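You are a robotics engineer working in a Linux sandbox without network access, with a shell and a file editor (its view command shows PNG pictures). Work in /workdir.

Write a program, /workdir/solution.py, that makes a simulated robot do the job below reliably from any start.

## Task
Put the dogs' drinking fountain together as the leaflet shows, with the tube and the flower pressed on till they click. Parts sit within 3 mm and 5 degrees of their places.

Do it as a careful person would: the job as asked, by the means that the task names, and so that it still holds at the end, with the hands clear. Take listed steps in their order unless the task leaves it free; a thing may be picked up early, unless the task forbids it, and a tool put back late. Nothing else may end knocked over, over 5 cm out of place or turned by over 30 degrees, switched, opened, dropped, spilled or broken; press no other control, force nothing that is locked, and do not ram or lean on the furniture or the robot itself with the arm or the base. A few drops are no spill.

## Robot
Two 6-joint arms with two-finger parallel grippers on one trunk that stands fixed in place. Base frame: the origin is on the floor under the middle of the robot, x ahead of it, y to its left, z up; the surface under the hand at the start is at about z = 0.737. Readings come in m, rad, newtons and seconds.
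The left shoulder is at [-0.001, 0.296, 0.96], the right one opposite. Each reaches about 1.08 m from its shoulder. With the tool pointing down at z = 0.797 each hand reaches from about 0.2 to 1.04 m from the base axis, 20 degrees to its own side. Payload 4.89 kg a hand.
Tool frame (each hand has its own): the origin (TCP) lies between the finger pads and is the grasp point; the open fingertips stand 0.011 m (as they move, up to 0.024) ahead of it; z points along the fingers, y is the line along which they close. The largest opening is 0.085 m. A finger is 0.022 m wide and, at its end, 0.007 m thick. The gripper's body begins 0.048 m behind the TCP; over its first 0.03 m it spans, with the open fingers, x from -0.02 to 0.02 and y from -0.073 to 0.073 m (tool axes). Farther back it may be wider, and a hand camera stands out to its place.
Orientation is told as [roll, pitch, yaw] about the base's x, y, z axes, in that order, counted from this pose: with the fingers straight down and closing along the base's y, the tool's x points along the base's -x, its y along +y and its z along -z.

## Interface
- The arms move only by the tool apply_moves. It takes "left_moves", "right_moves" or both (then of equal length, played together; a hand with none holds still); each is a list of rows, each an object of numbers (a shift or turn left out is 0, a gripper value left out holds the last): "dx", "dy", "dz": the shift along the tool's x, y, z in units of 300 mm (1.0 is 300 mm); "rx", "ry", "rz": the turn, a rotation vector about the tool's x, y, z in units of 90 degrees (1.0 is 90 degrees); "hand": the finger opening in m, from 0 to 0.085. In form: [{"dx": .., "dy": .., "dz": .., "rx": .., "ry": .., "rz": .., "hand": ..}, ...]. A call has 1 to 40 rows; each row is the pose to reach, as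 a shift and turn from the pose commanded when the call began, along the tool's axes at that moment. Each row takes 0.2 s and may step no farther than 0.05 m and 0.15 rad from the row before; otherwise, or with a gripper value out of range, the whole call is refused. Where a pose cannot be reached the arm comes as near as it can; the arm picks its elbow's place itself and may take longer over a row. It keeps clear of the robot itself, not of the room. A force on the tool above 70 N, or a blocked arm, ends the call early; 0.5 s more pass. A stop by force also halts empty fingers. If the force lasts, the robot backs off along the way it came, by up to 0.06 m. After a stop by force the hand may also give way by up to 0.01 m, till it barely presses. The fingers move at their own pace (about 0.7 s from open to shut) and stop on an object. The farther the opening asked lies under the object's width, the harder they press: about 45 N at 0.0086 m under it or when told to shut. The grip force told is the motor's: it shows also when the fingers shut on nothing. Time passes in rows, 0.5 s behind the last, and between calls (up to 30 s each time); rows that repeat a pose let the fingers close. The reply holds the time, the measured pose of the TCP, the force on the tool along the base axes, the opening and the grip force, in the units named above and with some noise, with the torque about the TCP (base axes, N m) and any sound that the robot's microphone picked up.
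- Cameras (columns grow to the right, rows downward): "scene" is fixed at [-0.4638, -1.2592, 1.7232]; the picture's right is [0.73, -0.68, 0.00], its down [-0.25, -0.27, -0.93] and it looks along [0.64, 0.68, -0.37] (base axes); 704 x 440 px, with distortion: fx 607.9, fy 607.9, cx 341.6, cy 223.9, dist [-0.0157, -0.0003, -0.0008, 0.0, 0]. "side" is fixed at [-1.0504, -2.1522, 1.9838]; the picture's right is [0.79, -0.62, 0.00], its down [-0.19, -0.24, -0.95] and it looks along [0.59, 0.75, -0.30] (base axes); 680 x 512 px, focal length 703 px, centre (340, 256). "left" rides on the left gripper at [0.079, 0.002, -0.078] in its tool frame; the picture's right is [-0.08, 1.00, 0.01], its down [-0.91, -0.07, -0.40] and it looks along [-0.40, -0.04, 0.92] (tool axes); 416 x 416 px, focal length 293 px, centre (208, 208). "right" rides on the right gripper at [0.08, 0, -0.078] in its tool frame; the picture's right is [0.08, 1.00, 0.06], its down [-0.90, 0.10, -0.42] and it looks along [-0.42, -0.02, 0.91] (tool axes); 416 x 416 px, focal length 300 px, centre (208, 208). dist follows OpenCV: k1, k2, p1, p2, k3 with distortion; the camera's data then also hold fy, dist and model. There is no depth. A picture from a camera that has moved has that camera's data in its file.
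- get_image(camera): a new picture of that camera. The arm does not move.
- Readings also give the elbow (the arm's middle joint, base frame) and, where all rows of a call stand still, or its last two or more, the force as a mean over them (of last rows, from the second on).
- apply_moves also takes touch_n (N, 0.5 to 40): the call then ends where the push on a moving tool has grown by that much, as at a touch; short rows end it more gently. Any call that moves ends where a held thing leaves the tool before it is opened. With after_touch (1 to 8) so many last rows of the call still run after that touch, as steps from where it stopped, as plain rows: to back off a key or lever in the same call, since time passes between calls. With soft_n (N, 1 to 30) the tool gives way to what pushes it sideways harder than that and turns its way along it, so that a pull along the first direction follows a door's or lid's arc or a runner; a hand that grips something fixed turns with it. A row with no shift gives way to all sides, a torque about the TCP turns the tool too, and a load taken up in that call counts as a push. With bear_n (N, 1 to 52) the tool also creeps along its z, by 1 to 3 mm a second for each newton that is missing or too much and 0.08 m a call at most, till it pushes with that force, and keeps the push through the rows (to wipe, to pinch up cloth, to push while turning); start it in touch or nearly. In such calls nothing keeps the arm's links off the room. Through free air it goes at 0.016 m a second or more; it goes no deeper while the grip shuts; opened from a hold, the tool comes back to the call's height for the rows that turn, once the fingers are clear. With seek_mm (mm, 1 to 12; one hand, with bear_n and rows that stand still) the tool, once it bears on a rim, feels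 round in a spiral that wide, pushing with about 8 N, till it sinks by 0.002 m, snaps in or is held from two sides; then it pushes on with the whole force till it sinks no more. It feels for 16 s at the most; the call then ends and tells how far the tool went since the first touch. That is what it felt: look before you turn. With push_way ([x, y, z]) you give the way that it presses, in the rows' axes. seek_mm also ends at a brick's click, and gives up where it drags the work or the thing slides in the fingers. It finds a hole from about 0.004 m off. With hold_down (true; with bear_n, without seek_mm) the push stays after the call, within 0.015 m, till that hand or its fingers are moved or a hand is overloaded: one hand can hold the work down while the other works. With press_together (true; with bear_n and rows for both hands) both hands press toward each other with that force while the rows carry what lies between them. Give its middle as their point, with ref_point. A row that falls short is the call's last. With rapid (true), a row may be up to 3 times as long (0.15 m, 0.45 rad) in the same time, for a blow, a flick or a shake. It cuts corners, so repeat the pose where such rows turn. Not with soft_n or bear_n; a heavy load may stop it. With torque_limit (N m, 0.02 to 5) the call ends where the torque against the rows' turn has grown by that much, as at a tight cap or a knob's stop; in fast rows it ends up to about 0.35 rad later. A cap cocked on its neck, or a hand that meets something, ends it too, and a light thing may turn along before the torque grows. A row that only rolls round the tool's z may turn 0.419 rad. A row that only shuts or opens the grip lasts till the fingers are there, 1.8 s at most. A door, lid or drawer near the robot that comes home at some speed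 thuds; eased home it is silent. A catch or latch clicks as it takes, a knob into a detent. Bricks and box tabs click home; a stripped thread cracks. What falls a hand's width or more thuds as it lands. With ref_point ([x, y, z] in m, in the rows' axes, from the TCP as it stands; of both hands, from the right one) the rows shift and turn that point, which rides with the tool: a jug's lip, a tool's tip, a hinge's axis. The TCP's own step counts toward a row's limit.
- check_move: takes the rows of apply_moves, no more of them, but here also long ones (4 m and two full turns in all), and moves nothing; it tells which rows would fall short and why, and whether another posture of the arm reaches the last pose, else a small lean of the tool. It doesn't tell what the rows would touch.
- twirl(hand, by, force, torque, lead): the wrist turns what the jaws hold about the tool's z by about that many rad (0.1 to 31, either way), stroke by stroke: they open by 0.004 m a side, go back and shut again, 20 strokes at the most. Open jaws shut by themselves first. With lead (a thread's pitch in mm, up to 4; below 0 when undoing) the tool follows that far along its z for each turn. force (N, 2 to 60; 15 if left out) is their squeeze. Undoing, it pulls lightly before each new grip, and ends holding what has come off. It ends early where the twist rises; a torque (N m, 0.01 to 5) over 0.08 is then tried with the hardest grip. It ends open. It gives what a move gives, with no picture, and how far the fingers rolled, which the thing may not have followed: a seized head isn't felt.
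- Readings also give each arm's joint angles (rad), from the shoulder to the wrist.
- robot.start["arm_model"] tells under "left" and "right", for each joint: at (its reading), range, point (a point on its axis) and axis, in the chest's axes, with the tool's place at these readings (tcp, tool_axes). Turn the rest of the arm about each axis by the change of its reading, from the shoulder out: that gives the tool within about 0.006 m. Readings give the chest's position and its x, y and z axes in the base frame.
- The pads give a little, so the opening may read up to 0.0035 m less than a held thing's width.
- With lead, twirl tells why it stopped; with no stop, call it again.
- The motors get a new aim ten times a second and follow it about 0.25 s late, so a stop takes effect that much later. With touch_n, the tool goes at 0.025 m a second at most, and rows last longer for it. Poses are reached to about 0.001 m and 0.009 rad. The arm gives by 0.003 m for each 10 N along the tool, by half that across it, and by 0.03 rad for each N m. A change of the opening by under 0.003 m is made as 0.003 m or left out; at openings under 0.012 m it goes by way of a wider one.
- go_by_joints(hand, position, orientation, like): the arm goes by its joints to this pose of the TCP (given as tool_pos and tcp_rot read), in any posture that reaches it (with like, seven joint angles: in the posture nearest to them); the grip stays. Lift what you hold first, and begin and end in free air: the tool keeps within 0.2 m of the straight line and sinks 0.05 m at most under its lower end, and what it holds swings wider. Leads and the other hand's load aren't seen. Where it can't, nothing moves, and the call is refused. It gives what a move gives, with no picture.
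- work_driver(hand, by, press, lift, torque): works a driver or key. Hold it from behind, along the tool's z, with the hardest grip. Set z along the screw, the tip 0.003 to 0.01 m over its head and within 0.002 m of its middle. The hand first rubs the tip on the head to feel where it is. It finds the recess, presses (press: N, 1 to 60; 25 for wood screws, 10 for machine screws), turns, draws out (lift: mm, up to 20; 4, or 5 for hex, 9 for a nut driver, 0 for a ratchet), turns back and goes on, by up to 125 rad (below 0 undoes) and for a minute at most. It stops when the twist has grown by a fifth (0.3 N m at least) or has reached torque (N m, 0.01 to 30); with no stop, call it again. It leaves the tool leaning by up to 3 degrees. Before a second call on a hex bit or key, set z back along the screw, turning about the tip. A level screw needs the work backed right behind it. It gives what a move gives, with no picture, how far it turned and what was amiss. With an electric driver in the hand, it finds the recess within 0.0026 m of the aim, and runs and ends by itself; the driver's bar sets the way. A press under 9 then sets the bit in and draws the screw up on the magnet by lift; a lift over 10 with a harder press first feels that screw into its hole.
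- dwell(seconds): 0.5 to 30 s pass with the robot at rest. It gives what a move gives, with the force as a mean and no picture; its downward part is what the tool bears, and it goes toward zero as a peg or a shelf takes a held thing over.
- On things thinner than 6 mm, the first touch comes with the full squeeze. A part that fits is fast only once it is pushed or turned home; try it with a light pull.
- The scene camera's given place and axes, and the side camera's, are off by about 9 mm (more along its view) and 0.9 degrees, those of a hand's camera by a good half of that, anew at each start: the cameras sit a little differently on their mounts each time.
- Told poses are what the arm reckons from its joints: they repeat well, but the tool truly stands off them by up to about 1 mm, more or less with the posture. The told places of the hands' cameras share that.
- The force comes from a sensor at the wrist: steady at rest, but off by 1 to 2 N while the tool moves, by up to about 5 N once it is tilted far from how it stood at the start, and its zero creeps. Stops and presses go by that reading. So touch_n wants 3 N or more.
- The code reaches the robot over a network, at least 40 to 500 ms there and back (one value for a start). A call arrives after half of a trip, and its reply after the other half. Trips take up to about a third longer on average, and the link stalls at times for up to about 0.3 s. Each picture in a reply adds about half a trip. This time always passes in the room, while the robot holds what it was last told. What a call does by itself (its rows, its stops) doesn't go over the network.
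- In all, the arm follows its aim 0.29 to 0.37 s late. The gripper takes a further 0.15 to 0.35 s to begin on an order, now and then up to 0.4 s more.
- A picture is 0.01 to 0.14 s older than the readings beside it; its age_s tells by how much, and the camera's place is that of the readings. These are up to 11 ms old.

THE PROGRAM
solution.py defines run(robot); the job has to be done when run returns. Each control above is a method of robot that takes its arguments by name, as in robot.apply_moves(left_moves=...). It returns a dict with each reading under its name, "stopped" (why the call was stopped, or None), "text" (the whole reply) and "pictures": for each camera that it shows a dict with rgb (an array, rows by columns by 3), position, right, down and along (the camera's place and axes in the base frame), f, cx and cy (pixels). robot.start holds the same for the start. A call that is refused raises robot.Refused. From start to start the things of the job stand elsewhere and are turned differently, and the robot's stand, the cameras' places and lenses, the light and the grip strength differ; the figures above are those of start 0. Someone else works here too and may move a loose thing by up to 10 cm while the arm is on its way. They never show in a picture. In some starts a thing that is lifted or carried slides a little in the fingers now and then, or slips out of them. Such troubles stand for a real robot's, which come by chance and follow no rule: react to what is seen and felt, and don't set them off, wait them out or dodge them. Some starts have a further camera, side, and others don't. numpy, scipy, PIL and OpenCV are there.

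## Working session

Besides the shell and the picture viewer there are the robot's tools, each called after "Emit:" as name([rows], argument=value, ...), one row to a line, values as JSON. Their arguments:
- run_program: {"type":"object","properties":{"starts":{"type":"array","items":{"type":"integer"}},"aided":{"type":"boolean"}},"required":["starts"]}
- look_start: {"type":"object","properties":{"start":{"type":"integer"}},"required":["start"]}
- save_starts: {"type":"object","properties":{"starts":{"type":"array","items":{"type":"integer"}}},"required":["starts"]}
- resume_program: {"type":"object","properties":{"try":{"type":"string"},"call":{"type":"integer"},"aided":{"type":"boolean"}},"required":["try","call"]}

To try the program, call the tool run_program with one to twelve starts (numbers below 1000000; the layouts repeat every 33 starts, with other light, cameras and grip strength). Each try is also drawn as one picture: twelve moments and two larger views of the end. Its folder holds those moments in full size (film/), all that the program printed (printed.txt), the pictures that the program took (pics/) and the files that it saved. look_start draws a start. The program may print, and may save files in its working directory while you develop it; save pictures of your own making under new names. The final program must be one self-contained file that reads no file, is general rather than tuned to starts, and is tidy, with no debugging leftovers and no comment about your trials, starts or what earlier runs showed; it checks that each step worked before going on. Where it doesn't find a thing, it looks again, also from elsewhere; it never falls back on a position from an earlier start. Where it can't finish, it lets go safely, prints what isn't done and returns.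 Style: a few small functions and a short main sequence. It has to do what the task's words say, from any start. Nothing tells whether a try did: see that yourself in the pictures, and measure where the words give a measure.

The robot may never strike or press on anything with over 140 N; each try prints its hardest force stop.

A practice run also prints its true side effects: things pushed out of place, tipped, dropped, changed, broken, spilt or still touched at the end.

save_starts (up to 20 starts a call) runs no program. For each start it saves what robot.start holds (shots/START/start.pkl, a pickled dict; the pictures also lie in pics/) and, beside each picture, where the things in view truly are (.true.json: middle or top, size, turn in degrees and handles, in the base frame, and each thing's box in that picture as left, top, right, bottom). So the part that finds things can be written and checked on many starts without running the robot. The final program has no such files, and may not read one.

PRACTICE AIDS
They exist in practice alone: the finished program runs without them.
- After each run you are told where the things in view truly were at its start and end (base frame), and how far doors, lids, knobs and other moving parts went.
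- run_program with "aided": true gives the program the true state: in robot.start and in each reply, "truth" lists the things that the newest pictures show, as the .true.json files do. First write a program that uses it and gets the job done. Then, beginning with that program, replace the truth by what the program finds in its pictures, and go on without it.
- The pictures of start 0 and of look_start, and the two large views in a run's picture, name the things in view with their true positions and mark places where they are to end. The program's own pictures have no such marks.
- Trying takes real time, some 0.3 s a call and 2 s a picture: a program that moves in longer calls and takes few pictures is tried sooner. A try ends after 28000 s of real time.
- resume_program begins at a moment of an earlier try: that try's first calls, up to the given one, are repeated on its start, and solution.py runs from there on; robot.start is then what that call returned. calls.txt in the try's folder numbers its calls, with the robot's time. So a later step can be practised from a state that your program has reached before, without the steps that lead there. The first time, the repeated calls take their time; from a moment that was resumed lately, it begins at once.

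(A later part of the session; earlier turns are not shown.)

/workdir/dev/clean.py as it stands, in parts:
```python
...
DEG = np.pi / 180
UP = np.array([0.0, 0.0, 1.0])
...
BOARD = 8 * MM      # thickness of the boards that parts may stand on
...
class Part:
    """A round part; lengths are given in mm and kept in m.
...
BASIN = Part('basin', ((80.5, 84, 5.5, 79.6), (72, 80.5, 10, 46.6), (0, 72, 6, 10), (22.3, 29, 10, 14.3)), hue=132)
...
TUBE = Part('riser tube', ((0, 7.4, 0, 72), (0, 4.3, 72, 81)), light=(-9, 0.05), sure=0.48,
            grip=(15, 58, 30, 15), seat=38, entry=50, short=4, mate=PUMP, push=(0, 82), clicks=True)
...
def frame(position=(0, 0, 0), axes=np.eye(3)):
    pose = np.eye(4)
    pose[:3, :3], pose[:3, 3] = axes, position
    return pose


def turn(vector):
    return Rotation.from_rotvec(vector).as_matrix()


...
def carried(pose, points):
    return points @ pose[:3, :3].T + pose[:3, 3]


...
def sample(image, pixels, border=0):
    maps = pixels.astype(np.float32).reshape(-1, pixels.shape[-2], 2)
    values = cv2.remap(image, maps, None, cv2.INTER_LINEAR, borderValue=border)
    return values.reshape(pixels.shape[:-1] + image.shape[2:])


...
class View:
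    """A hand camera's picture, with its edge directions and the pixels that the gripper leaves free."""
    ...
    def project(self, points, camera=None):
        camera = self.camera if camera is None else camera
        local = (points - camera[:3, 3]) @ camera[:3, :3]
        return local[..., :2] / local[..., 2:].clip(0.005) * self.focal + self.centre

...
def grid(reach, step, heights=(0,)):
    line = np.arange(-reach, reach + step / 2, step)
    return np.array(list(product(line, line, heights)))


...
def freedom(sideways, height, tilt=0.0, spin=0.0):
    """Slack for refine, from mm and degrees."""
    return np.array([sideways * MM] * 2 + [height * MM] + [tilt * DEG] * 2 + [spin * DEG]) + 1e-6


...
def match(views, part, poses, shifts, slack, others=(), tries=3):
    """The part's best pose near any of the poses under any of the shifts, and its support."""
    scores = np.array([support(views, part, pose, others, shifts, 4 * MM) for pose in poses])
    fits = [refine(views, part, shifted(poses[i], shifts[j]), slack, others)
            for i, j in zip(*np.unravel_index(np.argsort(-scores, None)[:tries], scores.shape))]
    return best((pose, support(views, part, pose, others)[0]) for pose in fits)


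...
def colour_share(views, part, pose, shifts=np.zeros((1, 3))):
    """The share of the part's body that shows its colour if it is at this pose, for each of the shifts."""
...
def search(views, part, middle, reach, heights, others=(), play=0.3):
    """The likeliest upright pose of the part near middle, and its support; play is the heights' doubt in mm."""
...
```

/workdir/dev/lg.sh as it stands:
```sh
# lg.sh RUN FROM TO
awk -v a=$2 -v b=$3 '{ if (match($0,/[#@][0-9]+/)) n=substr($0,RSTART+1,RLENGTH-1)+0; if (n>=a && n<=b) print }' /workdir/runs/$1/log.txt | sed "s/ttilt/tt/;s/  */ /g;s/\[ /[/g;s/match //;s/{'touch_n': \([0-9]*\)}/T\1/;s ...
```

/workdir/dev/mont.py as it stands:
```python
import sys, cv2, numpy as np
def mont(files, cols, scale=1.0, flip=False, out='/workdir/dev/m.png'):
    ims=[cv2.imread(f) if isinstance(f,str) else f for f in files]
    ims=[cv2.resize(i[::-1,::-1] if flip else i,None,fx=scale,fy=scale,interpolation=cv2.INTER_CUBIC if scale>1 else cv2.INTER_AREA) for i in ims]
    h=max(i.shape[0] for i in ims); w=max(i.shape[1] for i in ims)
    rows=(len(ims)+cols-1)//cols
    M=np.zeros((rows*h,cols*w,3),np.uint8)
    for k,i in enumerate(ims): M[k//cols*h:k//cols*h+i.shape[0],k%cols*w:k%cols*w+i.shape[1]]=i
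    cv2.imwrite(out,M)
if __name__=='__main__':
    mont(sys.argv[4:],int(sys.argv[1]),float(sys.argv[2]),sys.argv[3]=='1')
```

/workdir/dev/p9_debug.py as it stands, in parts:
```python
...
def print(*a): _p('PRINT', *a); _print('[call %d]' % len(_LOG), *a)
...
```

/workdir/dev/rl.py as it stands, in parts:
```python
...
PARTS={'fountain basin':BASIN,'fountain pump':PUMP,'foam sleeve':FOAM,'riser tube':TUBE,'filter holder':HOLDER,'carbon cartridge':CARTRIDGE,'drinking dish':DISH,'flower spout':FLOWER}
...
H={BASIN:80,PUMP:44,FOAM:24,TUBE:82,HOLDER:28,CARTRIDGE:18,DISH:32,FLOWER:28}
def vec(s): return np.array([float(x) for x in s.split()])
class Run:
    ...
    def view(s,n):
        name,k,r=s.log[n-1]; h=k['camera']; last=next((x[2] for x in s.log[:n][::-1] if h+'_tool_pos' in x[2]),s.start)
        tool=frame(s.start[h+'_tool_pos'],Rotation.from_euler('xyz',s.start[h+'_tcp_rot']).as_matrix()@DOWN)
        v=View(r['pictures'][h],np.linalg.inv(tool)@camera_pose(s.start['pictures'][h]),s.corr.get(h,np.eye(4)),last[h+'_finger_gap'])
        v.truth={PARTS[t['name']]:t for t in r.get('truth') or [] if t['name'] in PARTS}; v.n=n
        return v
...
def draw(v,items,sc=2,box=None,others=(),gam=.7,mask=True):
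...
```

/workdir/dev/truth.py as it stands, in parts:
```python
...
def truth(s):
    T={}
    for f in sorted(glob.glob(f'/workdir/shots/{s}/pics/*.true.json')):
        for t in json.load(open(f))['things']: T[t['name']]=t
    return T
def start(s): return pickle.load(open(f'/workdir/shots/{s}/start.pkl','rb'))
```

```bash
cd /workdir; python3 - <<'E'
import pickle,numpy as np
st,log=pickle.load(open('/workdir/runs/014_start22/log.pkl','rb'))
for i,(n,k,r) in enumerate(log[:26]):
    t=[t for t in r.get('truth') or [] if 'basin' in t['name']]
    if n=='get_image' and t: h=k['camera']; p=log[i-1][2][h+'_tool_pos']; print(i+1,r.get('t'),h,t[0]['centre'],np.linalg.norm(np.subtract(p,t[0]['centre'])).round(3))
E
sh dev/lg.sh 014_start27 102 297 | grep -E "relocate|PRINT|choose" | cut -c1-130 | head -40; sh dev/lg.sh 014_start20 355 470 | grep -E "relocate|PRINT|choose|reach" | cut -c1-150 | head -24
```

```text
2 None right [0.856, -0.048, 0.786] 0.455
5 None right [0.856, -0.048, 0.786] 0.189
7 None right [0.856, -0.048, 0.786] 0.192
9 None right [0.856, -0.048, 0.786] 0.192
11 None right [0.856, -0.048, 0.786] 0.19
13 None right [0.856, -0.048, 0.786] 0.188
16 None left [0.816, -0.017, 0.786] 0.147
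18 None left [0.816, -0.017, 0.786] 0.18
20 None left [0.816, -0.017, 0.786] 0.179
22 None left [0.816, -0.017, 0.786] 0.175
24 None left [0.816, -0.017, 0.786] 0.174
26 None right [0.816, -0.017, 0.786] 0.725
PRINT Trouble: forced drop
 @112 search relocate riser tube 0.28 [701.4 -501.9 746. ] tilt 0.0 err [-177.6 -126.9 16. ] tt 81
 @112 hunt relocate riser tube 0.44 [860.6 -344. 780. ] tilt 102.3 err [-2.4 -5.7 0.2] tt 81
 @118 search relocate riser tube 0.28 [702.2 -349.2 746. ] tilt 0.0 err [-176.8 25.8 16. ] tt 81
 @118 hunt relocate riser tube 0.46 [771.5 -77.4 747.5] tilt 78.7 err [-117.4 336.6 -15.5] tt 81
 @125 search relocate riser tube 0.24 [1054. -95.6 754. ] tilt 0.0 err [175. 279.4 24. ] tt 81
 @125 hunt relocate riser tube 0.37 [884.2 112.1 850.1] tilt 150.7 err [19.1 472.6 43.3] tt 81
 @132 search relocate riser tube 0.22 [914. -309.8 746. ] tilt 0.0 err [35. 65.2 16. ] tt 81
 @132 hunt relocate riser tube 0.45 [942.6 -388.9 778.4] tilt 103.6 err [78.8 22.9 -2.2] tt 81
 @138 search relocate riser tube 0.12 [822.7 -351. 754. ] tilt 0.0 err [-56.3 24. 24. ] tt 81
 @138 hunt relocate riser tube 0.49 [673.2 -361.5 791.6] tilt 123.6 err [-183. 38.9 -2.1] tt 81
 @138 choose_route bring riser tube relay cost 186 right lean -105 gap 27 goal tilt 55
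PRINT Trouble: the riser tube is not where it was
 @150 search relocate riser tube 0.16 [864. -309.2 754. ] tilt 0.0 err [-15. 65.8 24. ] tt 81
 @150 hunt relocate riser tube 0.52 [863.1 -345.8 766.5] tilt 93.6 err [-4.9 -10.2 -7. ] tt 81
PRINT Trouble: the riser tube cannot be reached
 @158 search relocate riser tube 0.22 [695.7 -459.6 746. ] tilt 0.0 err [-183.3 -84.6 16. ] tt 81
 @158 hunt relocate riser tube 0.47 [941.9 -439.5 785. ] tilt 117.2 err [79.1 -97.1 -4.7] tt 81
 @164 search relocate riser tube 0.26 [702.6 -351.4 746. ] tilt 0.0 err [-176.4 23.6 16. ] tt 81
 @164 hunt relocate riser tube 0.46 [771.4 -78.3 748.2] tilt 75.5 err [-118. 335. -12.5] tt 81
 @171 search relocate riser tube 0.25 [1054.9 -95.8 754. ] tilt 0.0 err [175.9 279.2 24. ] tt 81
 @171 hunt relocate riser tube 0.36 [1050.7 -110.2 750.3] tilt 89.4 err [212.4 260.1 -20.3] tt 81
 @178 search relocate riser tube 0.17 [914.5 -310.1 746. ] tilt 0.0 err [35.5 64.9 16. ] tt 81
 @178 hunt relocate riser tube 0.46 [862.3 -408.3 783.1] tilt 110.5 err [-12.5 4.8 -2.3] tt 81
 @184 search relocate riser tube 0.09 [424.2 -494.3 746. ] tilt 0.0 err [-454.8 -119.3 16. ] tt 81
 @184 hunt relocate riser tube 0.53 [688.3 -497.9 770.5] tilt 112.0 err [-177.4 -158.4 -15.9] tt 81
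 @184 choose_route bring riser tube relay cost 194 right lean -105 gap 23 goal tilt 55
PRINT Trouble: the riser tube is not where it was
 @196 search relocate riser tube 0.20 [611.6 -391.2 746. ] tilt 0.0 err [-267.4 -16.2 16. ] tt 81
 @196 hunt relocate riser tube 0.55 [864. -407.2 779.1] tilt 111.4 err [-1.8 3.6 -6.9] tt 81
PRINT Trouble: the riser tube cannot be reached
 @204 search relocate riser tube 0.18 [699.8 -488.2 746. ] tilt 0.0 err [-179.2 -113.2 16. ] tt 81
 @204 hunt relocate riser tube 0.53 [974. -251. 797.5] tilt 115.4 err [121.3 150. 8.9] tt 81
PRINT Trouble: the riser tube cannot be reached
 @212 search relocate riser tube 0.21 [931.1 -306.1 746. ] tilt 0.0 err [52.1 68.9 16. ] tt 81
 @212 hunt relocate riser tube 0.53 [926.7 -446.9 825.6] tilt 142.7 err [68.4 -85.6 22. ] tt 81
 @212 choose_route bring riser tube relay cost 335 right lean -105 gap 23 goal tilt 55
PRINT Trouble: the riser tube is not where it was
 @224 search relocate riser tube 0.21 [706.7 -519.6 746. ] tilt 0.0 err [-172.3 -144.6 16. ] tt 81
 @224 hunt relocate riser tube 0.44 [936.1 -438.6 800.1] tilt 117.5 err [70. -97.7 10.2] tt 81
PRINT Trouble: forced drop
 @367 search relocate flower 0.37 [595.1 -228.7 746.4] tilt 0.0 err [-0.9 1.3 0.4] tt 180
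 @367 hunt relocate flower 0.56 [594.7 -232.4 771.2] tilt 168.8 err [0.2 -0.1 -2.5] tt 180
 @374 search relocate flower 0.13 [1025.6 -42.6 754.4] tilt 0.0 err [429.6 187.4 8.4] tt 180
 @374 hunt relocate flower 0.00 [990.7 -56.2 766.3] tilt 69.5 err [406.8 178.9 11.2] tt 180
 @380 search relocate flower 0.00 None
 @380 hunt relocate flower 0.00 None
 @387 search relocate flower 0.34 [599.9 -231.2 746.4] tilt 0.0 err [3.9 -1.2 0.4] tt 180
 @387 hunt relocate flower 0.52 [595.6 -235.4 772.9] tilt 163.4 err [0.5 -1.5 -0.5] tt 180
 @393 search relocate flower 0.34 [592.3 -229.8 746.4] tilt 0.0 err [-3.7 0.2 0.4] tt 180
 @393 hunt relocate flower 0.46 [597.1 -234.2 773.4] tilt 166.1 err [0.7 -0.9 -0.2] tt 180
 @399 search relocate flower 0.00 None
 @399 hunt relocate flower 0.00 None
 @406 search relocate flower 0.00 None
 @406 hunt relocate flower 0.00 None
 @412 search relocate flower 0.00 None
 @412 hunt relocate flower 0.00 None
 @412 choose_route bring flower relay cost 217 left lean -135 gap 61 goal tilt 90
#413 l move<travel [615.5 -29.3 949. ] [8.7 -28.5 148.8] F [0.1 0.5 -0.1] gap 61.2 0N left hand out of reach, approached as far as the arm can: row 16
PRINT Trouble: the left arm fell short
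 @422 search relocate flower 0.39 [593.7 -230.6 746.4] tilt 0.0 err [-2.3 -0.6 0.4] tt 180
 @422 hunt relocate flower 0.48 [595.6 -232.2 770.3] tilt 169.5 err [0.5 0.2 -3.5] tt 180
 @429 search relocate flower 0.00 None
 @429 hunt relocate flower 0.00 None
```

```bash
cd /workdir; sh dev/lg.sh 014_start20 84 215 | grep -E "relocate|PRINT|choose|reach|check_grip|pick riser" | cut -c1-130;echo; sh dev/lg.sh 014_start25 114 215 | grep -E "relocate|PRINT|choose|reach|check_grip|pick riser|feel<pick" | cut -c1-130
```

```text
PRINT Trouble: forced drop
 @96 search relocate riser tube 0.24 [699.9 -178.3 754.4] tilt 0.0 err [-205.1 -4.3 23.4] tt 90
 @96 hunt relocate riser tube 0.51 [888.1 -199.9 807.5] tilt 120.0 err [-3.4 6.9 15.1] tt 90
 @96 choose_route bring riser tube relay cost 288 right lean -120 gap 27 goal tilt 55
PRINT Trouble: the riser tube is not where it was
 @110 search relocate riser tube 0.20 [717.8 -268.6 746.4] tilt 0.0 err [-187.2 -94.6 15.4] tt 90
 @110 hunt relocate riser tube 0.51 [894.9 -212.9 790.1] tilt 102.2 err [-1.2 0.2 9.5] tt 90
 @110 choose_route bring riser tube relay cost 194 right lean -105 gap 27 goal tilt 55
 @118 pick riser tube 0.38 [904. -213.5 780.6] tilt 95.1 err [3.4 2.1 5. ] tt 90
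 @121 check_grip riser tube 0.39 [621.5 55.1 871.8] tilt 52.3 err [5. 1.6 15.9] tt 50
 @121 check_grip riser tube 0.12 [619.5 55.6 863.5] tilt 55.0 err [1.9 2.4 6. ] tt 50
 @121 check_grip carry SLID col 0.86 [621.5 55.1 871.8] tilt 52.3 err [5. 1.6 15.9] tt 50
 @134 search relocate riser tube 0.30 [793.9 138.1 754.4] tilt 0.0 err [214.9 89.1 41.4] tt 90
 @134 hunt relocate riser tube 0.53 [547.3 50.9 754.5] tilt 90.5 err [9.3 0.9 0.2] tt 90
 @134 choose_route bring riser tube relay cost 232 left lean 60 gap 23 goal tilt 0
 @142 pick riser tube 0.43 [548.1 51.1 754.5] tilt 87.0 err [10. 0.8 2.7] tt 90
 @145 check_grip riser tube 0.56 [624.9 54.2 856.5] tilt 14.7 err [-7.2 2.8 8.2] tt 177
 @145 check_grip riser tube 0.50 [619. 55.6 857.2] tilt 0.2 err [-2.9 1.7 10.2] tt 177
 @145 check_grip carry SAME col 0.87 [619. 55.6 857.2] tilt 0.2 err [-2.9 1.7 10.2] tt 177
 @149 choose_route bring riser tube direct cost 20 left lean 0 gap 33 goal tilt 0
 @157 pick riser tube 0.36 [622.5 54.6 746.4] tilt 0.0 err [2.5 -0.4 0.4] tt 180
 @160 check_grip riser tube 0.47 [800.6 57.1 862.2] tilt 6.1 err [-5.6 1.5 6. ] tt 180
 @160 check_grip riser tube 0.29 [804.4 56. 855.9] tilt 0.0 err [2.5 -1. -0.1] tt 180
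 @160 check_grip carry SLID col 0.87 [800.6 57.1 862.2] tilt 6.1 err [-5.6 1.5 6. ] tt 180
 @162 check_grip riser tube 0.46 [807.3 54.7 814.4] tilt 0.7 err [-2.4 1.1 5.4] tt 174
 @162 check_grip riser tube 0.39 [805.5 55.4 816.4] tilt 0.4 err [-4.4 1.6 7.4] tt 174
 @162 check_grip insert SLID col 0.87 [807.3 54.7 814.4] tilt 0.7 err [-2.4 1.1 5.4] tt 174
 @166 check_grip riser tube 0.43 [803. 56. 809.1] tilt 2.8 err [-6.9 2.6 13.1] tt 174
 @166 check_grip riser tube 0.45 [805.1 55.2 801.2] tilt 0.2 err [-2.8 1.4 5.2] tt 174
 @166 check_grip lower SAME col 0.70 [805.1 55.2 801.2] tilt 0.2 err [-2.8 1.4 5.2] tt 174
 @175 check_grip riser tube 0.43 [805.9 56.1 801.5] tilt 0.2 err [-2. 1.2 5.5] tt 174
 @175 check_grip riser tube 0.45 [805.9 56. 801.4] tilt 0.2 err [-2. 1.1 5.4] tt 174
 @175 check_grip lower SAME col 0.69 [805.9 56. 801.4] tilt 0.2 err [-2. 1.1 5.4] tt 174
 @184 check_grip riser tube 0.46 [803.2 56.1 801.3] tilt 0.3 err [-2.7 1.2 5.3] tt 174
 @184 check_grip riser tube 0.47 [803.4 56.1 801.2] tilt 0.2 err [-2.6 1.3 5.2] tt 174
 @184 check_grip lower SAME col 0.87 [803.4 56.1 801.2] tilt 0.2 err [-2.6 1.3 5.2] tt 174
 @193 check_grip riser tube 0.43 [806.9 54.6 801.3] tilt 0.1 err [-2. 1.7 5.3] tt 174
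 @193 check_grip riser tube 0.43 [806.9 54.4 801.2] tilt 0.2 err [-2. 1.6 5.2] tt 174
 @193 check_grip lower SAME col 0.40 [806.9 54.4 801.2] tilt 0.2 err [-2. 1.6 5.2] tt 174
PRINT Trouble: the riser tube does not go down; putting the riser tube back
 @196 check_grip riser tube 0.57 [629.9 52.5 842.9] tilt 15.4 err [-0.5 0.6 -15.6] tt 180
 @196 check_grip riser tube 0.39 [623.1 54.3 856.8] tilt 0.1 err [3. -0.7 -0.2] tt 180
 @196 check_grip carry SLID col 0.87 [629.9 52.5 842.9] tilt 15.4 err [-0.5 0.6 -15.6] tt 180
PRINT Trouble: the riser tube has to be taken anew
 @208 search relocate riser tube 0.22 [787.2 138.8 746.4] tilt 0.0 err [122.2 131.8 33.4] tt 90
 @208 hunt relocate riser tube 0.67 [703.6 -1.4 754.4] tilt 90.0 err [-1.3 0.9 0.4] tt 90
 @208 choose_route bring riser tube relay cost 236 left lean -60 gap 23 goal tilt 0

PRINT Trouble: forced drop
 @124 search relocate riser tube 0.48 [860.8 -184. 749.1] tilt 0.0 err [-0.2 -1. -9.9] tt 0
 @124 hunt relocate riser tube 0.63 [860.8 -184.1 832.9] tilt 179.7 err [-0.3 -1. -8.1] tt 0
 @124 choose_route bring riser tube relay cost 233 right lean -135 gap 23 goal tilt 90
#130 r feel<pick<bring [845.3 -184.1 792.4] [-0.1 -44.1 0.1] F [-0.6 0. -0.7] gap 22.7 0N T5 
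 @132 pick riser tube 0.29 [863.5 -183.9 830.4] tilt 179.2 err [1.9 0.3 -10.6] tt 0
 @135 check_grip riser tube 0.38 [593.6 -27.8 857.2] tilt 78.1 err [-9.5 0.4 5.6] tt 89
 @135 check_grip riser tube 0.29 [593.7 -27.6 857.3] tilt 90.1 err [-10.3 0.5 -2.8] tt 89
 @135 check_grip carry SAME col 0.78 [593.6 -27.8 857.2] tilt 78.1 err [-9.5 0.4 5.6] tt 89
 @147 search relocate riser tube 0.21 [419.2 -148.1 741. ] tilt 0.0 err [-143.8 -119.1 34. ] tt 90
 @147 hunt relocate riser tube 0.54 [523. -32.3 746.4] tilt 89.7 err [1. -2.6 -1.4] tt 90
 @147 choose_route bring riser tube relay cost 229 right lean 60 gap 23 goal tilt 0
#153 r feel<pick<bring [618.3 -29.6 777.8] [-0.2 39.9 0.8] F [-0.2 1.4 0.9] gap 23.2 0N T5 TOUCH
PRINT Trouble: the fingers missed the riser tube
 @163 search relocate riser tube 0.16 [447.3 187.5 749. ] tilt 0.0 err [-115.7 216.5 42. ] tt 90
 @163 hunt relocate riser tube 0.52 [522.7 -31.4 746.1] tilt 89.0 err [0.6 -1.7 -1.2] tt 90
 @163 choose_route bring riser tube relay cost 261 right lean 60 gap 23 goal tilt 0
#169 r feel<pick<bring [591.6 -29.4 773. ] [-0.4 26.7 0.1] F [-0.1 0.4 1.5] gap 22.7 0N T5 
 @171 pick riser tube 0.44 [522.1 -30.2 747.8] tilt 87.8 err [0. -0.2 1.4] tt 90
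 @174 check_grip riser tube 0.55 [598.3 -23.7 851.1] tilt 12.0 err [-2.1 -2. -0.7] tt 2
 @174 check_grip riser tube 0.51 [592.4 -27.5 851.1] tilt 0.3 err [-0.6 -1.3 0.1] tt 2
 @174 check_grip carry SAME col 0.87 [592.4 -27.5 851.1] tilt 0.3 err [-0.6 -1.3 0.1] tt 2
 @178 choose_route bring riser tube direct cost 23 right lean 0 gap 33 goal tilt 0
#184 r feel<pick<bring [592.5 -28.9 807. ] [-0.2 -0.1 45. ] F [-0.2 0.7 -0.2] gap 33.2 0N T5 
 @186 pick riser tube 0.51 [592.3 -29.1 741. ] tilt 0.0 err [-0.7 -0.1 0. ] tt 0
 @189 check_grip riser tube 0.59 [777.4 -27.2 851.1] tilt 0.3 err [-0.4 -0.1 0.1] tt 0
 @189 check_grip riser tube 0.59 [777.5 -27.3 851. ] tilt 0.2 err [-0.4 -0.2 0. ] tt 0
 @189 check_grip carry SAME col 0.87 [777.5 -27.3 851. ] tilt 0.2 err [-0.4 -0.2 0. ] tt 0
 @191 check_grip riser tube 0.55 [777.7 -27.5 811.7] tilt 0.4 err [-0.1 -0.3 -0.3] tt 0
 @191 check_grip riser tube 0.55 [777.7 -27.4 811.6] tilt 0.2 err [-0.1 -0.3 -0.4] tt 0
 @191 check_grip insert SAME col 0.87 [777.7 -27.4 811.6] tilt 0.2 err [-0.1 -0.3 -0.4] tt 0
 @198 choose_route bring filter holder direct cost 27 left lean 0 gap 44 goal tilt 0
#207 l feel<pick<bring [857. 270. 780.] [-0.1 0. -1.8] F [-0.2 0. 0.6] gap 44.3 0N T5 
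 @212 check_grip filter holder 0.66 [803.5 -42.2 875.7] tilt 0.5 err [0.4 -0.1 -0.3] tt 0
 @212 check_grip filter holder 0.61 [803.5 -42.2 876.2] tilt 0.4 err [0.4 -0.1 0.2] tt 0
 @212 check_grip carry SAME col 0.82 [803.5 -42.2 876.2] tilt 0.4 err [0.4 -0.1 0.2] tt 0
```

```bash
cd /workdir/dev; cat >> rl.py <<'E'
def tpose(t,p):
    z=np.array(t.get('up',[0,0,1.]),float); z/=np.linalg.norm(z)
    ax=Rotation.align_vectors([z],[UP])[0].as_matrix()@turn([0,0,t['yaw']*DEG])
    return frame(t['centre']-z*H[p]/2000,ax)
def crop(v,p,pose,half=50,size=300,show=True):
    c=v.project(carried(pose,np.array([[0,0,p.height/2]])))[0]; sc=size/2/half
    im=draw(v,[(p,pose)] if show else [],sc=sc,mask=False,gam=1); im=cv2.copyMakeBorder(im,size,size,size,size,0)
    x,y=((c+.5)*sc+size/2).astype(int).clip(0,im.shape[0]-size); return im[y:y+size,x:x+size]
E
cat > a1.py <<'E'
from rl import *
r=Run('014_start25'); print(r.view(163).truth[TUBE])
ims=[]
for n,h in((180,70),(182,100),(189,130)):
    v=r.view(n); P=tpose(v.truth[TUBE],TUBE); ims+=[crop(v,TUBE,P,h,show=False),crop(v,TUBE,P,h)]
for n,h in((159,50),(161,50),(165,100)):
    v=r.view(n); P=frame(np.array(v.truth[TUBE]['centre'])-.041*UP); ims+=[crop(v,TUBE,P,h,show=False)]
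r=Run('014_start27')
for n,h in((108,70),(110,70),(112,70)):
    v=r.view(n); P=frame(np.array(v.truth[TUBE]['centre'])-.041*UP); ims+=[crop(v,TUBE,P,h,show=False)]
mont(ims,4)
E
python3 a1.py
```

```text
{'name': 'riser tube', 'centre': [0.563, -0.029, 0.748], 'size': [0.015, 0.015, 0.082], 'yaw': 91.0, 'tilt': 90, 'foot_top_z': [0.738, 0.759]}
```

View /workdir/dev/m.png

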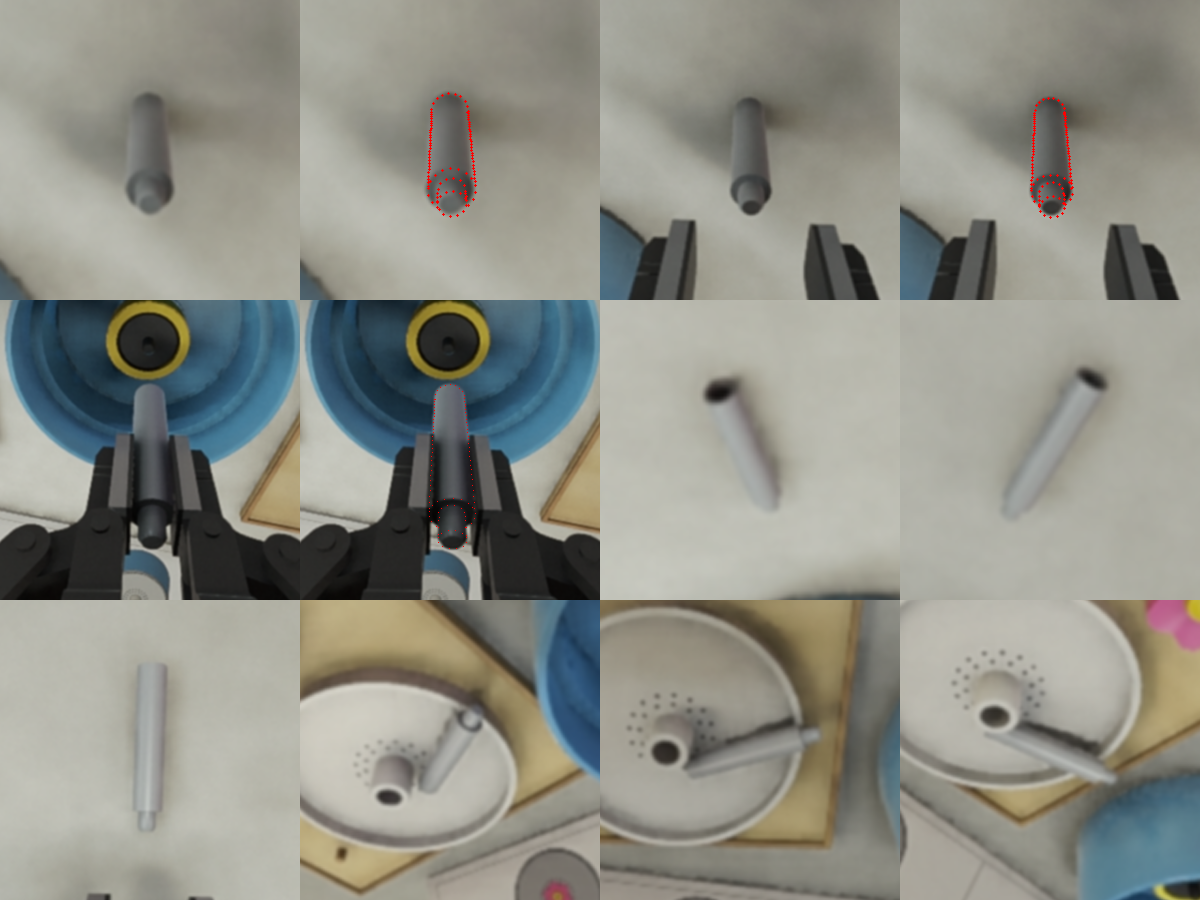

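```bash
cd /workdir/dev; cat > a3.py <<'E'
import rl,clean,time
from rl import *
def surveys(name):
    r=Run(name); ns=sorted({int(m[1]) for l in r.txt for m in [re.match(r'\s+@(\d+) search survey',l)] if m})
    b=[vec(m[1])/1000 for l in r.txt for m in [re.search(r'solve_mount.*basin \[(.*?)\]',l)] if m][0]
    T={PARTS[t['name']]:t for t in r.start['truth'] if t['name'] in PARTS}
    for n in ns:
        vs=[r.view(n-2),r.view(n)]; c=vs[0].camera; mid=c[:3,3]+c[:3,2]*(b[2]-c[2,3])/c[2,2]
        yield vs,mid,b,T
def agreement(self, points, normals):
    if not len(normals): return np.zeros((2,) + points.shape[:-2])
    pixels = self.project(points)
    wanted = np.c_[normals[:, 0] ** 2 - normals[:, 1] ** 2, 2 * normals[:, 0] * normals[:, 1]]
    w=1-BAL*wanted@wanted.mean(0)
    free = sample(self.free, pixels)*(w/w.mean())
    return np.array([((sample(self.edges, pixels) * wanted).sum(-1) * free).sum(-1), free.sum(-1)])
if __name__=='__main__':
  View.agreement=agreement
  for name in sys.argv[1:]:
    S=list(surveys(name)); line=name
    for BAL in (0,1):
        tr,fa=[],[]
        for vs,mid,b,T in S:
            BASIN.pose=frame(b); P=tpose(T[TUBE],TUBE)
            if colour_share(vs,TUBE,P)[0]>.6: tr.append(match(vs,TUBE,[P],grid(.003,.0015),freedom(3,.3))[1])
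            block=Part('x',((0,30,-10,100),)); block.pose=P
            fa.append(search(vs,TUBE,mid,.3,(0,BOARD),[BASIN,block])[1])
        line+=' | true %s false %s'%(np.round(tr,2),np.round(fa,2))
    print(line,flush=True)
E
(python3 a3.py $(cd ../runs; ls -d 013_*) > o1.txt &  python3 a3.py 014_start2{0,1,3,4,5,6,7} > o2.txt; wait); cat o1.txt o2.txt
```

```text
013_start10 | true [0.46] false [0.27 0.21] | true [0.37] false [0.18 0.22]
013_start11 | true [0.53] false [0.26 0.25] | true [0.45] false [0.19 0.24]
013_start12 | true [0.54] false [0.29 0.2 ] | true [0.52] false [0.24 0.2 ]
013_start14 | true [0.52] false [0.24 0.13] | true [0.43] false [0.24 0.16]
013_start17 | true [0.55] false [0.28 0.21] | true [0.46] false [0.22 0.25]
013_start18 | true [0.51] false [0.28 0.2 ] | true [0.45] false [0.21 0.21]
013_start2 | true [0.54] false [0.3  0.27] | true [0.45] false [0.22 0.21]
013_start3 | true [0.51] false [0.23 0.19] | true [0.43] false [0.2  0.21]
013_start31 | true [0.48 0.45] false [0.27 0.26 0.21 0.29 0.3 ] | true [0.37 0.34] false [0.26 0.16 0.15 0.2  0.24]
013_start4 | true [0.53] false [0.2  0.26] | true [0.42] false [0.15 0.12]
013_start7 | true [0.53] false [0.25 0.26] | true [0.43] false [0.18 0.21]
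013_start9 | true [0.55] false [0.32 0.24] | true [0.45] false [0.24 0.19]
014_start20 | true [0.57] false [0.28 0.31] | true [0.49] false [0.21 0.24]
014_start21 | true [0.47] false [0.33 0.18] | true [0.32] false [0.25 0.19]
014_start23 | true [0.55] false [0.28 0.17] | true [0.45] false [0.22 0.23]
014_start24 | true [0.43 0.43] false [0.29 0.38 0.27 0.21 0.29 0.42] | true [0.33 0.34] false [0.19 0.28 0.2  0.2  0.29 0.26]
014_start25 | true [0.48 0.38 0.53] false [0.23 0.24 0.25 0.18] | true [0.37 0.24 0.43] false [0.16 0.2  0.18 0.21]
014_start26 | true [0.55] false [0.27 0.25] | true [0.42] false [0.19 0.17]
014_start27 | true [0.48] false [0.29 0.2 ] | true [0.38] false [0.22 0.21]
```

```bash
cd /workdir/dev; cat > a1.py <<'E'
from a3 import *
ims=[]
S=list(surveys('014_start24'))
for i in (1,3):
    vs,mid,b,T=S[i]; P=tpose(T[TUBE],TUBE); ims+=[crop(v,TUBE,P,50,200,show=False) for v in vs]
for i in (1,5):
    vs,mid,b,T=S[i]; BASIN.pose=frame(b); block=Part('x',((0,30,-10,100),)); block.pose=P
    F=search(vs,TUBE,mid,.3,(0,BOARD),[BASIN,block])[0]; ims+=[crop(v,TUBE,F,50,200) for v in vs]; print([v.noise for v in vs])
r=Run('014_start24')
for n in (95,97,99): ims.append(cv2.resize(draw(r.view(n),[(TUBE,frame((.576,.514,.74)))],1),(200,200)))
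mont(ims,4)
E
python3 a1.py
```

```text
[1.3122820854187012, 1.2561206817626953]
[2.171133518218994, 2.1991124153137207]
```

View /workdir/dev/m.png

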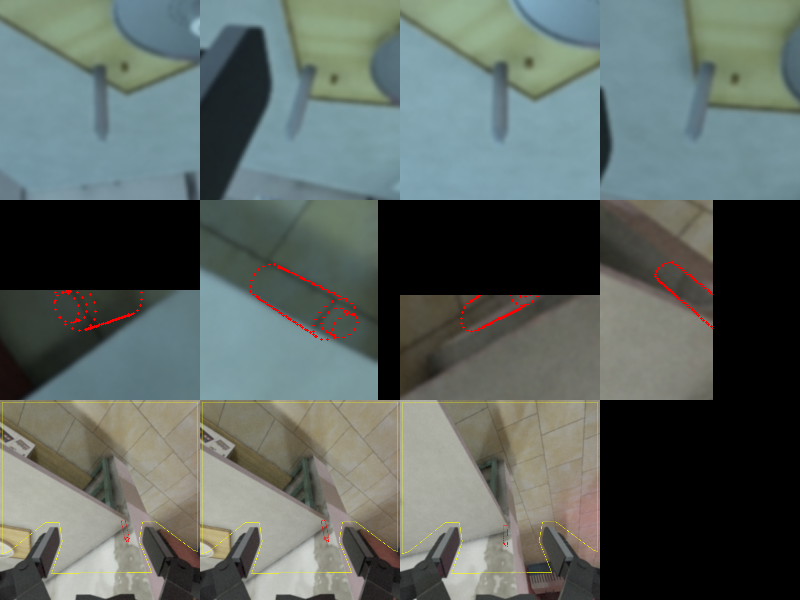

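```bash
cd /workdir/dev; cat > st.py <<'E'
import sys,re,glob,collections,numpy as np
np.set_printoptions(precision=2,suppress=True,linewidth=200)
D=collections.defaultdict(list); S=collections.defaultdict(list)
for pat in sys.argv[1:]:
  for f in sorted(glob.glob('/workdir/runs/%s*/log.txt'%pat)):
    prev=None
    for l in open(f):
        m=re.match(r'\s+@(\d+) (match|search) (\w+) ([a-z ]+?) (-?\d\.\d\d) \[.*?\] tilt (\S+) err \[(.*?)\] ttilt (\d+)',l)
        if not m: prev=None; continue
        e=np.array(m[7].split(),float); sc=float(m[5]); who=m[3]
        if int(m[8])>30: continue
        if who=='check_grip':
            if prev: D[m[4]].append((prev[0]-sc,np.linalg.norm(e),np.linalg.norm(prev[1]),sc,f.split('/')[3][1:].replace('start','')+'@'+m[1])); prev=None
            else: prev=(sc,e)
        elif np.linalg.norm(e)<6: S[who,m[4]].append(sc)
for k,v in D.items():
    v.sort(reverse=True); print(k,len(v),'min still %.2f'%min(x[3] for x in v),'; '.join('%.2f e%.1f>%.1f %s'%(x[0],x[1],x[2],x[4]) for x in v[:4]))
for who in sorted({k[0] for k in S}): print(who,'; '.join('%s %.2f/%.2f'%(k[1][-5:],min(v),np.median(v)) for k,v in S.items() if k[0]==who))
E
python3 st.py 013 014
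```

```text
pump 37 min still 0.24 0.29 e5.3>2.1 13_4@44; 0.07 e1.2>1.7 14_23@65; 0.06 e1.5>2.2 13_3@48; 0.05 e1.3>0.5 13_7@48
foam sleeve 34 min still 0.12 0.50 e6.4>1.0 14_25@95; 0.50 e3.9>2.0 14_25@97; 0.19 e1.3>1.3 13_10@67; 0.18 e1.6>1.7 13_18@64
riser tube 32 min still 0.36 0.23 e11.6>1.4 14_26@129; 0.22 e9.5>1.6 14_23@123; 0.07 e2.0>2.3 13_7@88; 0.05 e0.5>0.6 13_2@85
filter holder 14 min still 0.61 0.07 e1.2>0.8 13_7@118; 0.05 e0.5>0.5 14_25@212; 0.04 e0.8>1.3 13_12@108; 0.04 e0.5>0.6 13_11@129
cartridge 13 min still 0.57 0.10 e1.5>1.5 14_26@193; 0.02 e1.2>1.7 13_7@136; 0.01 e1.9>2.3 13_4@144; 0.01 e1.3>2.2 13_18@123
drinking dish 15 min still 0.39 0.23 e8.5>1.4 13_4@163; 0.11 e2.7>0.5 14_20@339; 0.03 e0.4>0.5 13_17@145; 0.02 e0.8>0.8 14_25@314
flower 13 min still 0.60 0.01 e1.3>1.2 13_7@172; 0.01 e1.1>1.5 14_26@253; 0.01 e1.1>0.9 13_9@166; 0.01 e0.7>0.6 13_2@160
calibrate basin 0.65/0.76
find_basin basin 0.65/0.67
pick pump 0.43/0.50; leeve 0.37/0.60;  tube 0.41/0.48; older 0.60/0.73; ridge 0.59/0.66;  dish 0.54/0.65; lower 0.62/0.68
relocate older 0.66/0.69; lower 0.74/0.74;  dish 0.68/0.79; pump 0.76/0.76; leeve 0.81/0.85; ridge 0.88/0.88
seated pump 0.47/0.55; leeve 0.80/0.82;  tube 0.47/0.57; older 0.55/0.61; ridge 0.65/0.71;  dish 0.66/0.76; lower 0.67/0.73
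sight pump 0.47/0.61; leeve 0.67/0.81;  tube 0.51/0.60; older 0.56/0.78; ridge 0.68/0.78;  dish 0.67/0.80; lower 0.72/0.77
sight_fountain ntain 0.37/0.74
survey pump 0.68/0.71; leeve 0.79/0.84;  dish 0.68/0.73; older 0.70/0.75; ridge 0.80/0.84; lower 0.68/0.75;  tube 0.42/0.52
```

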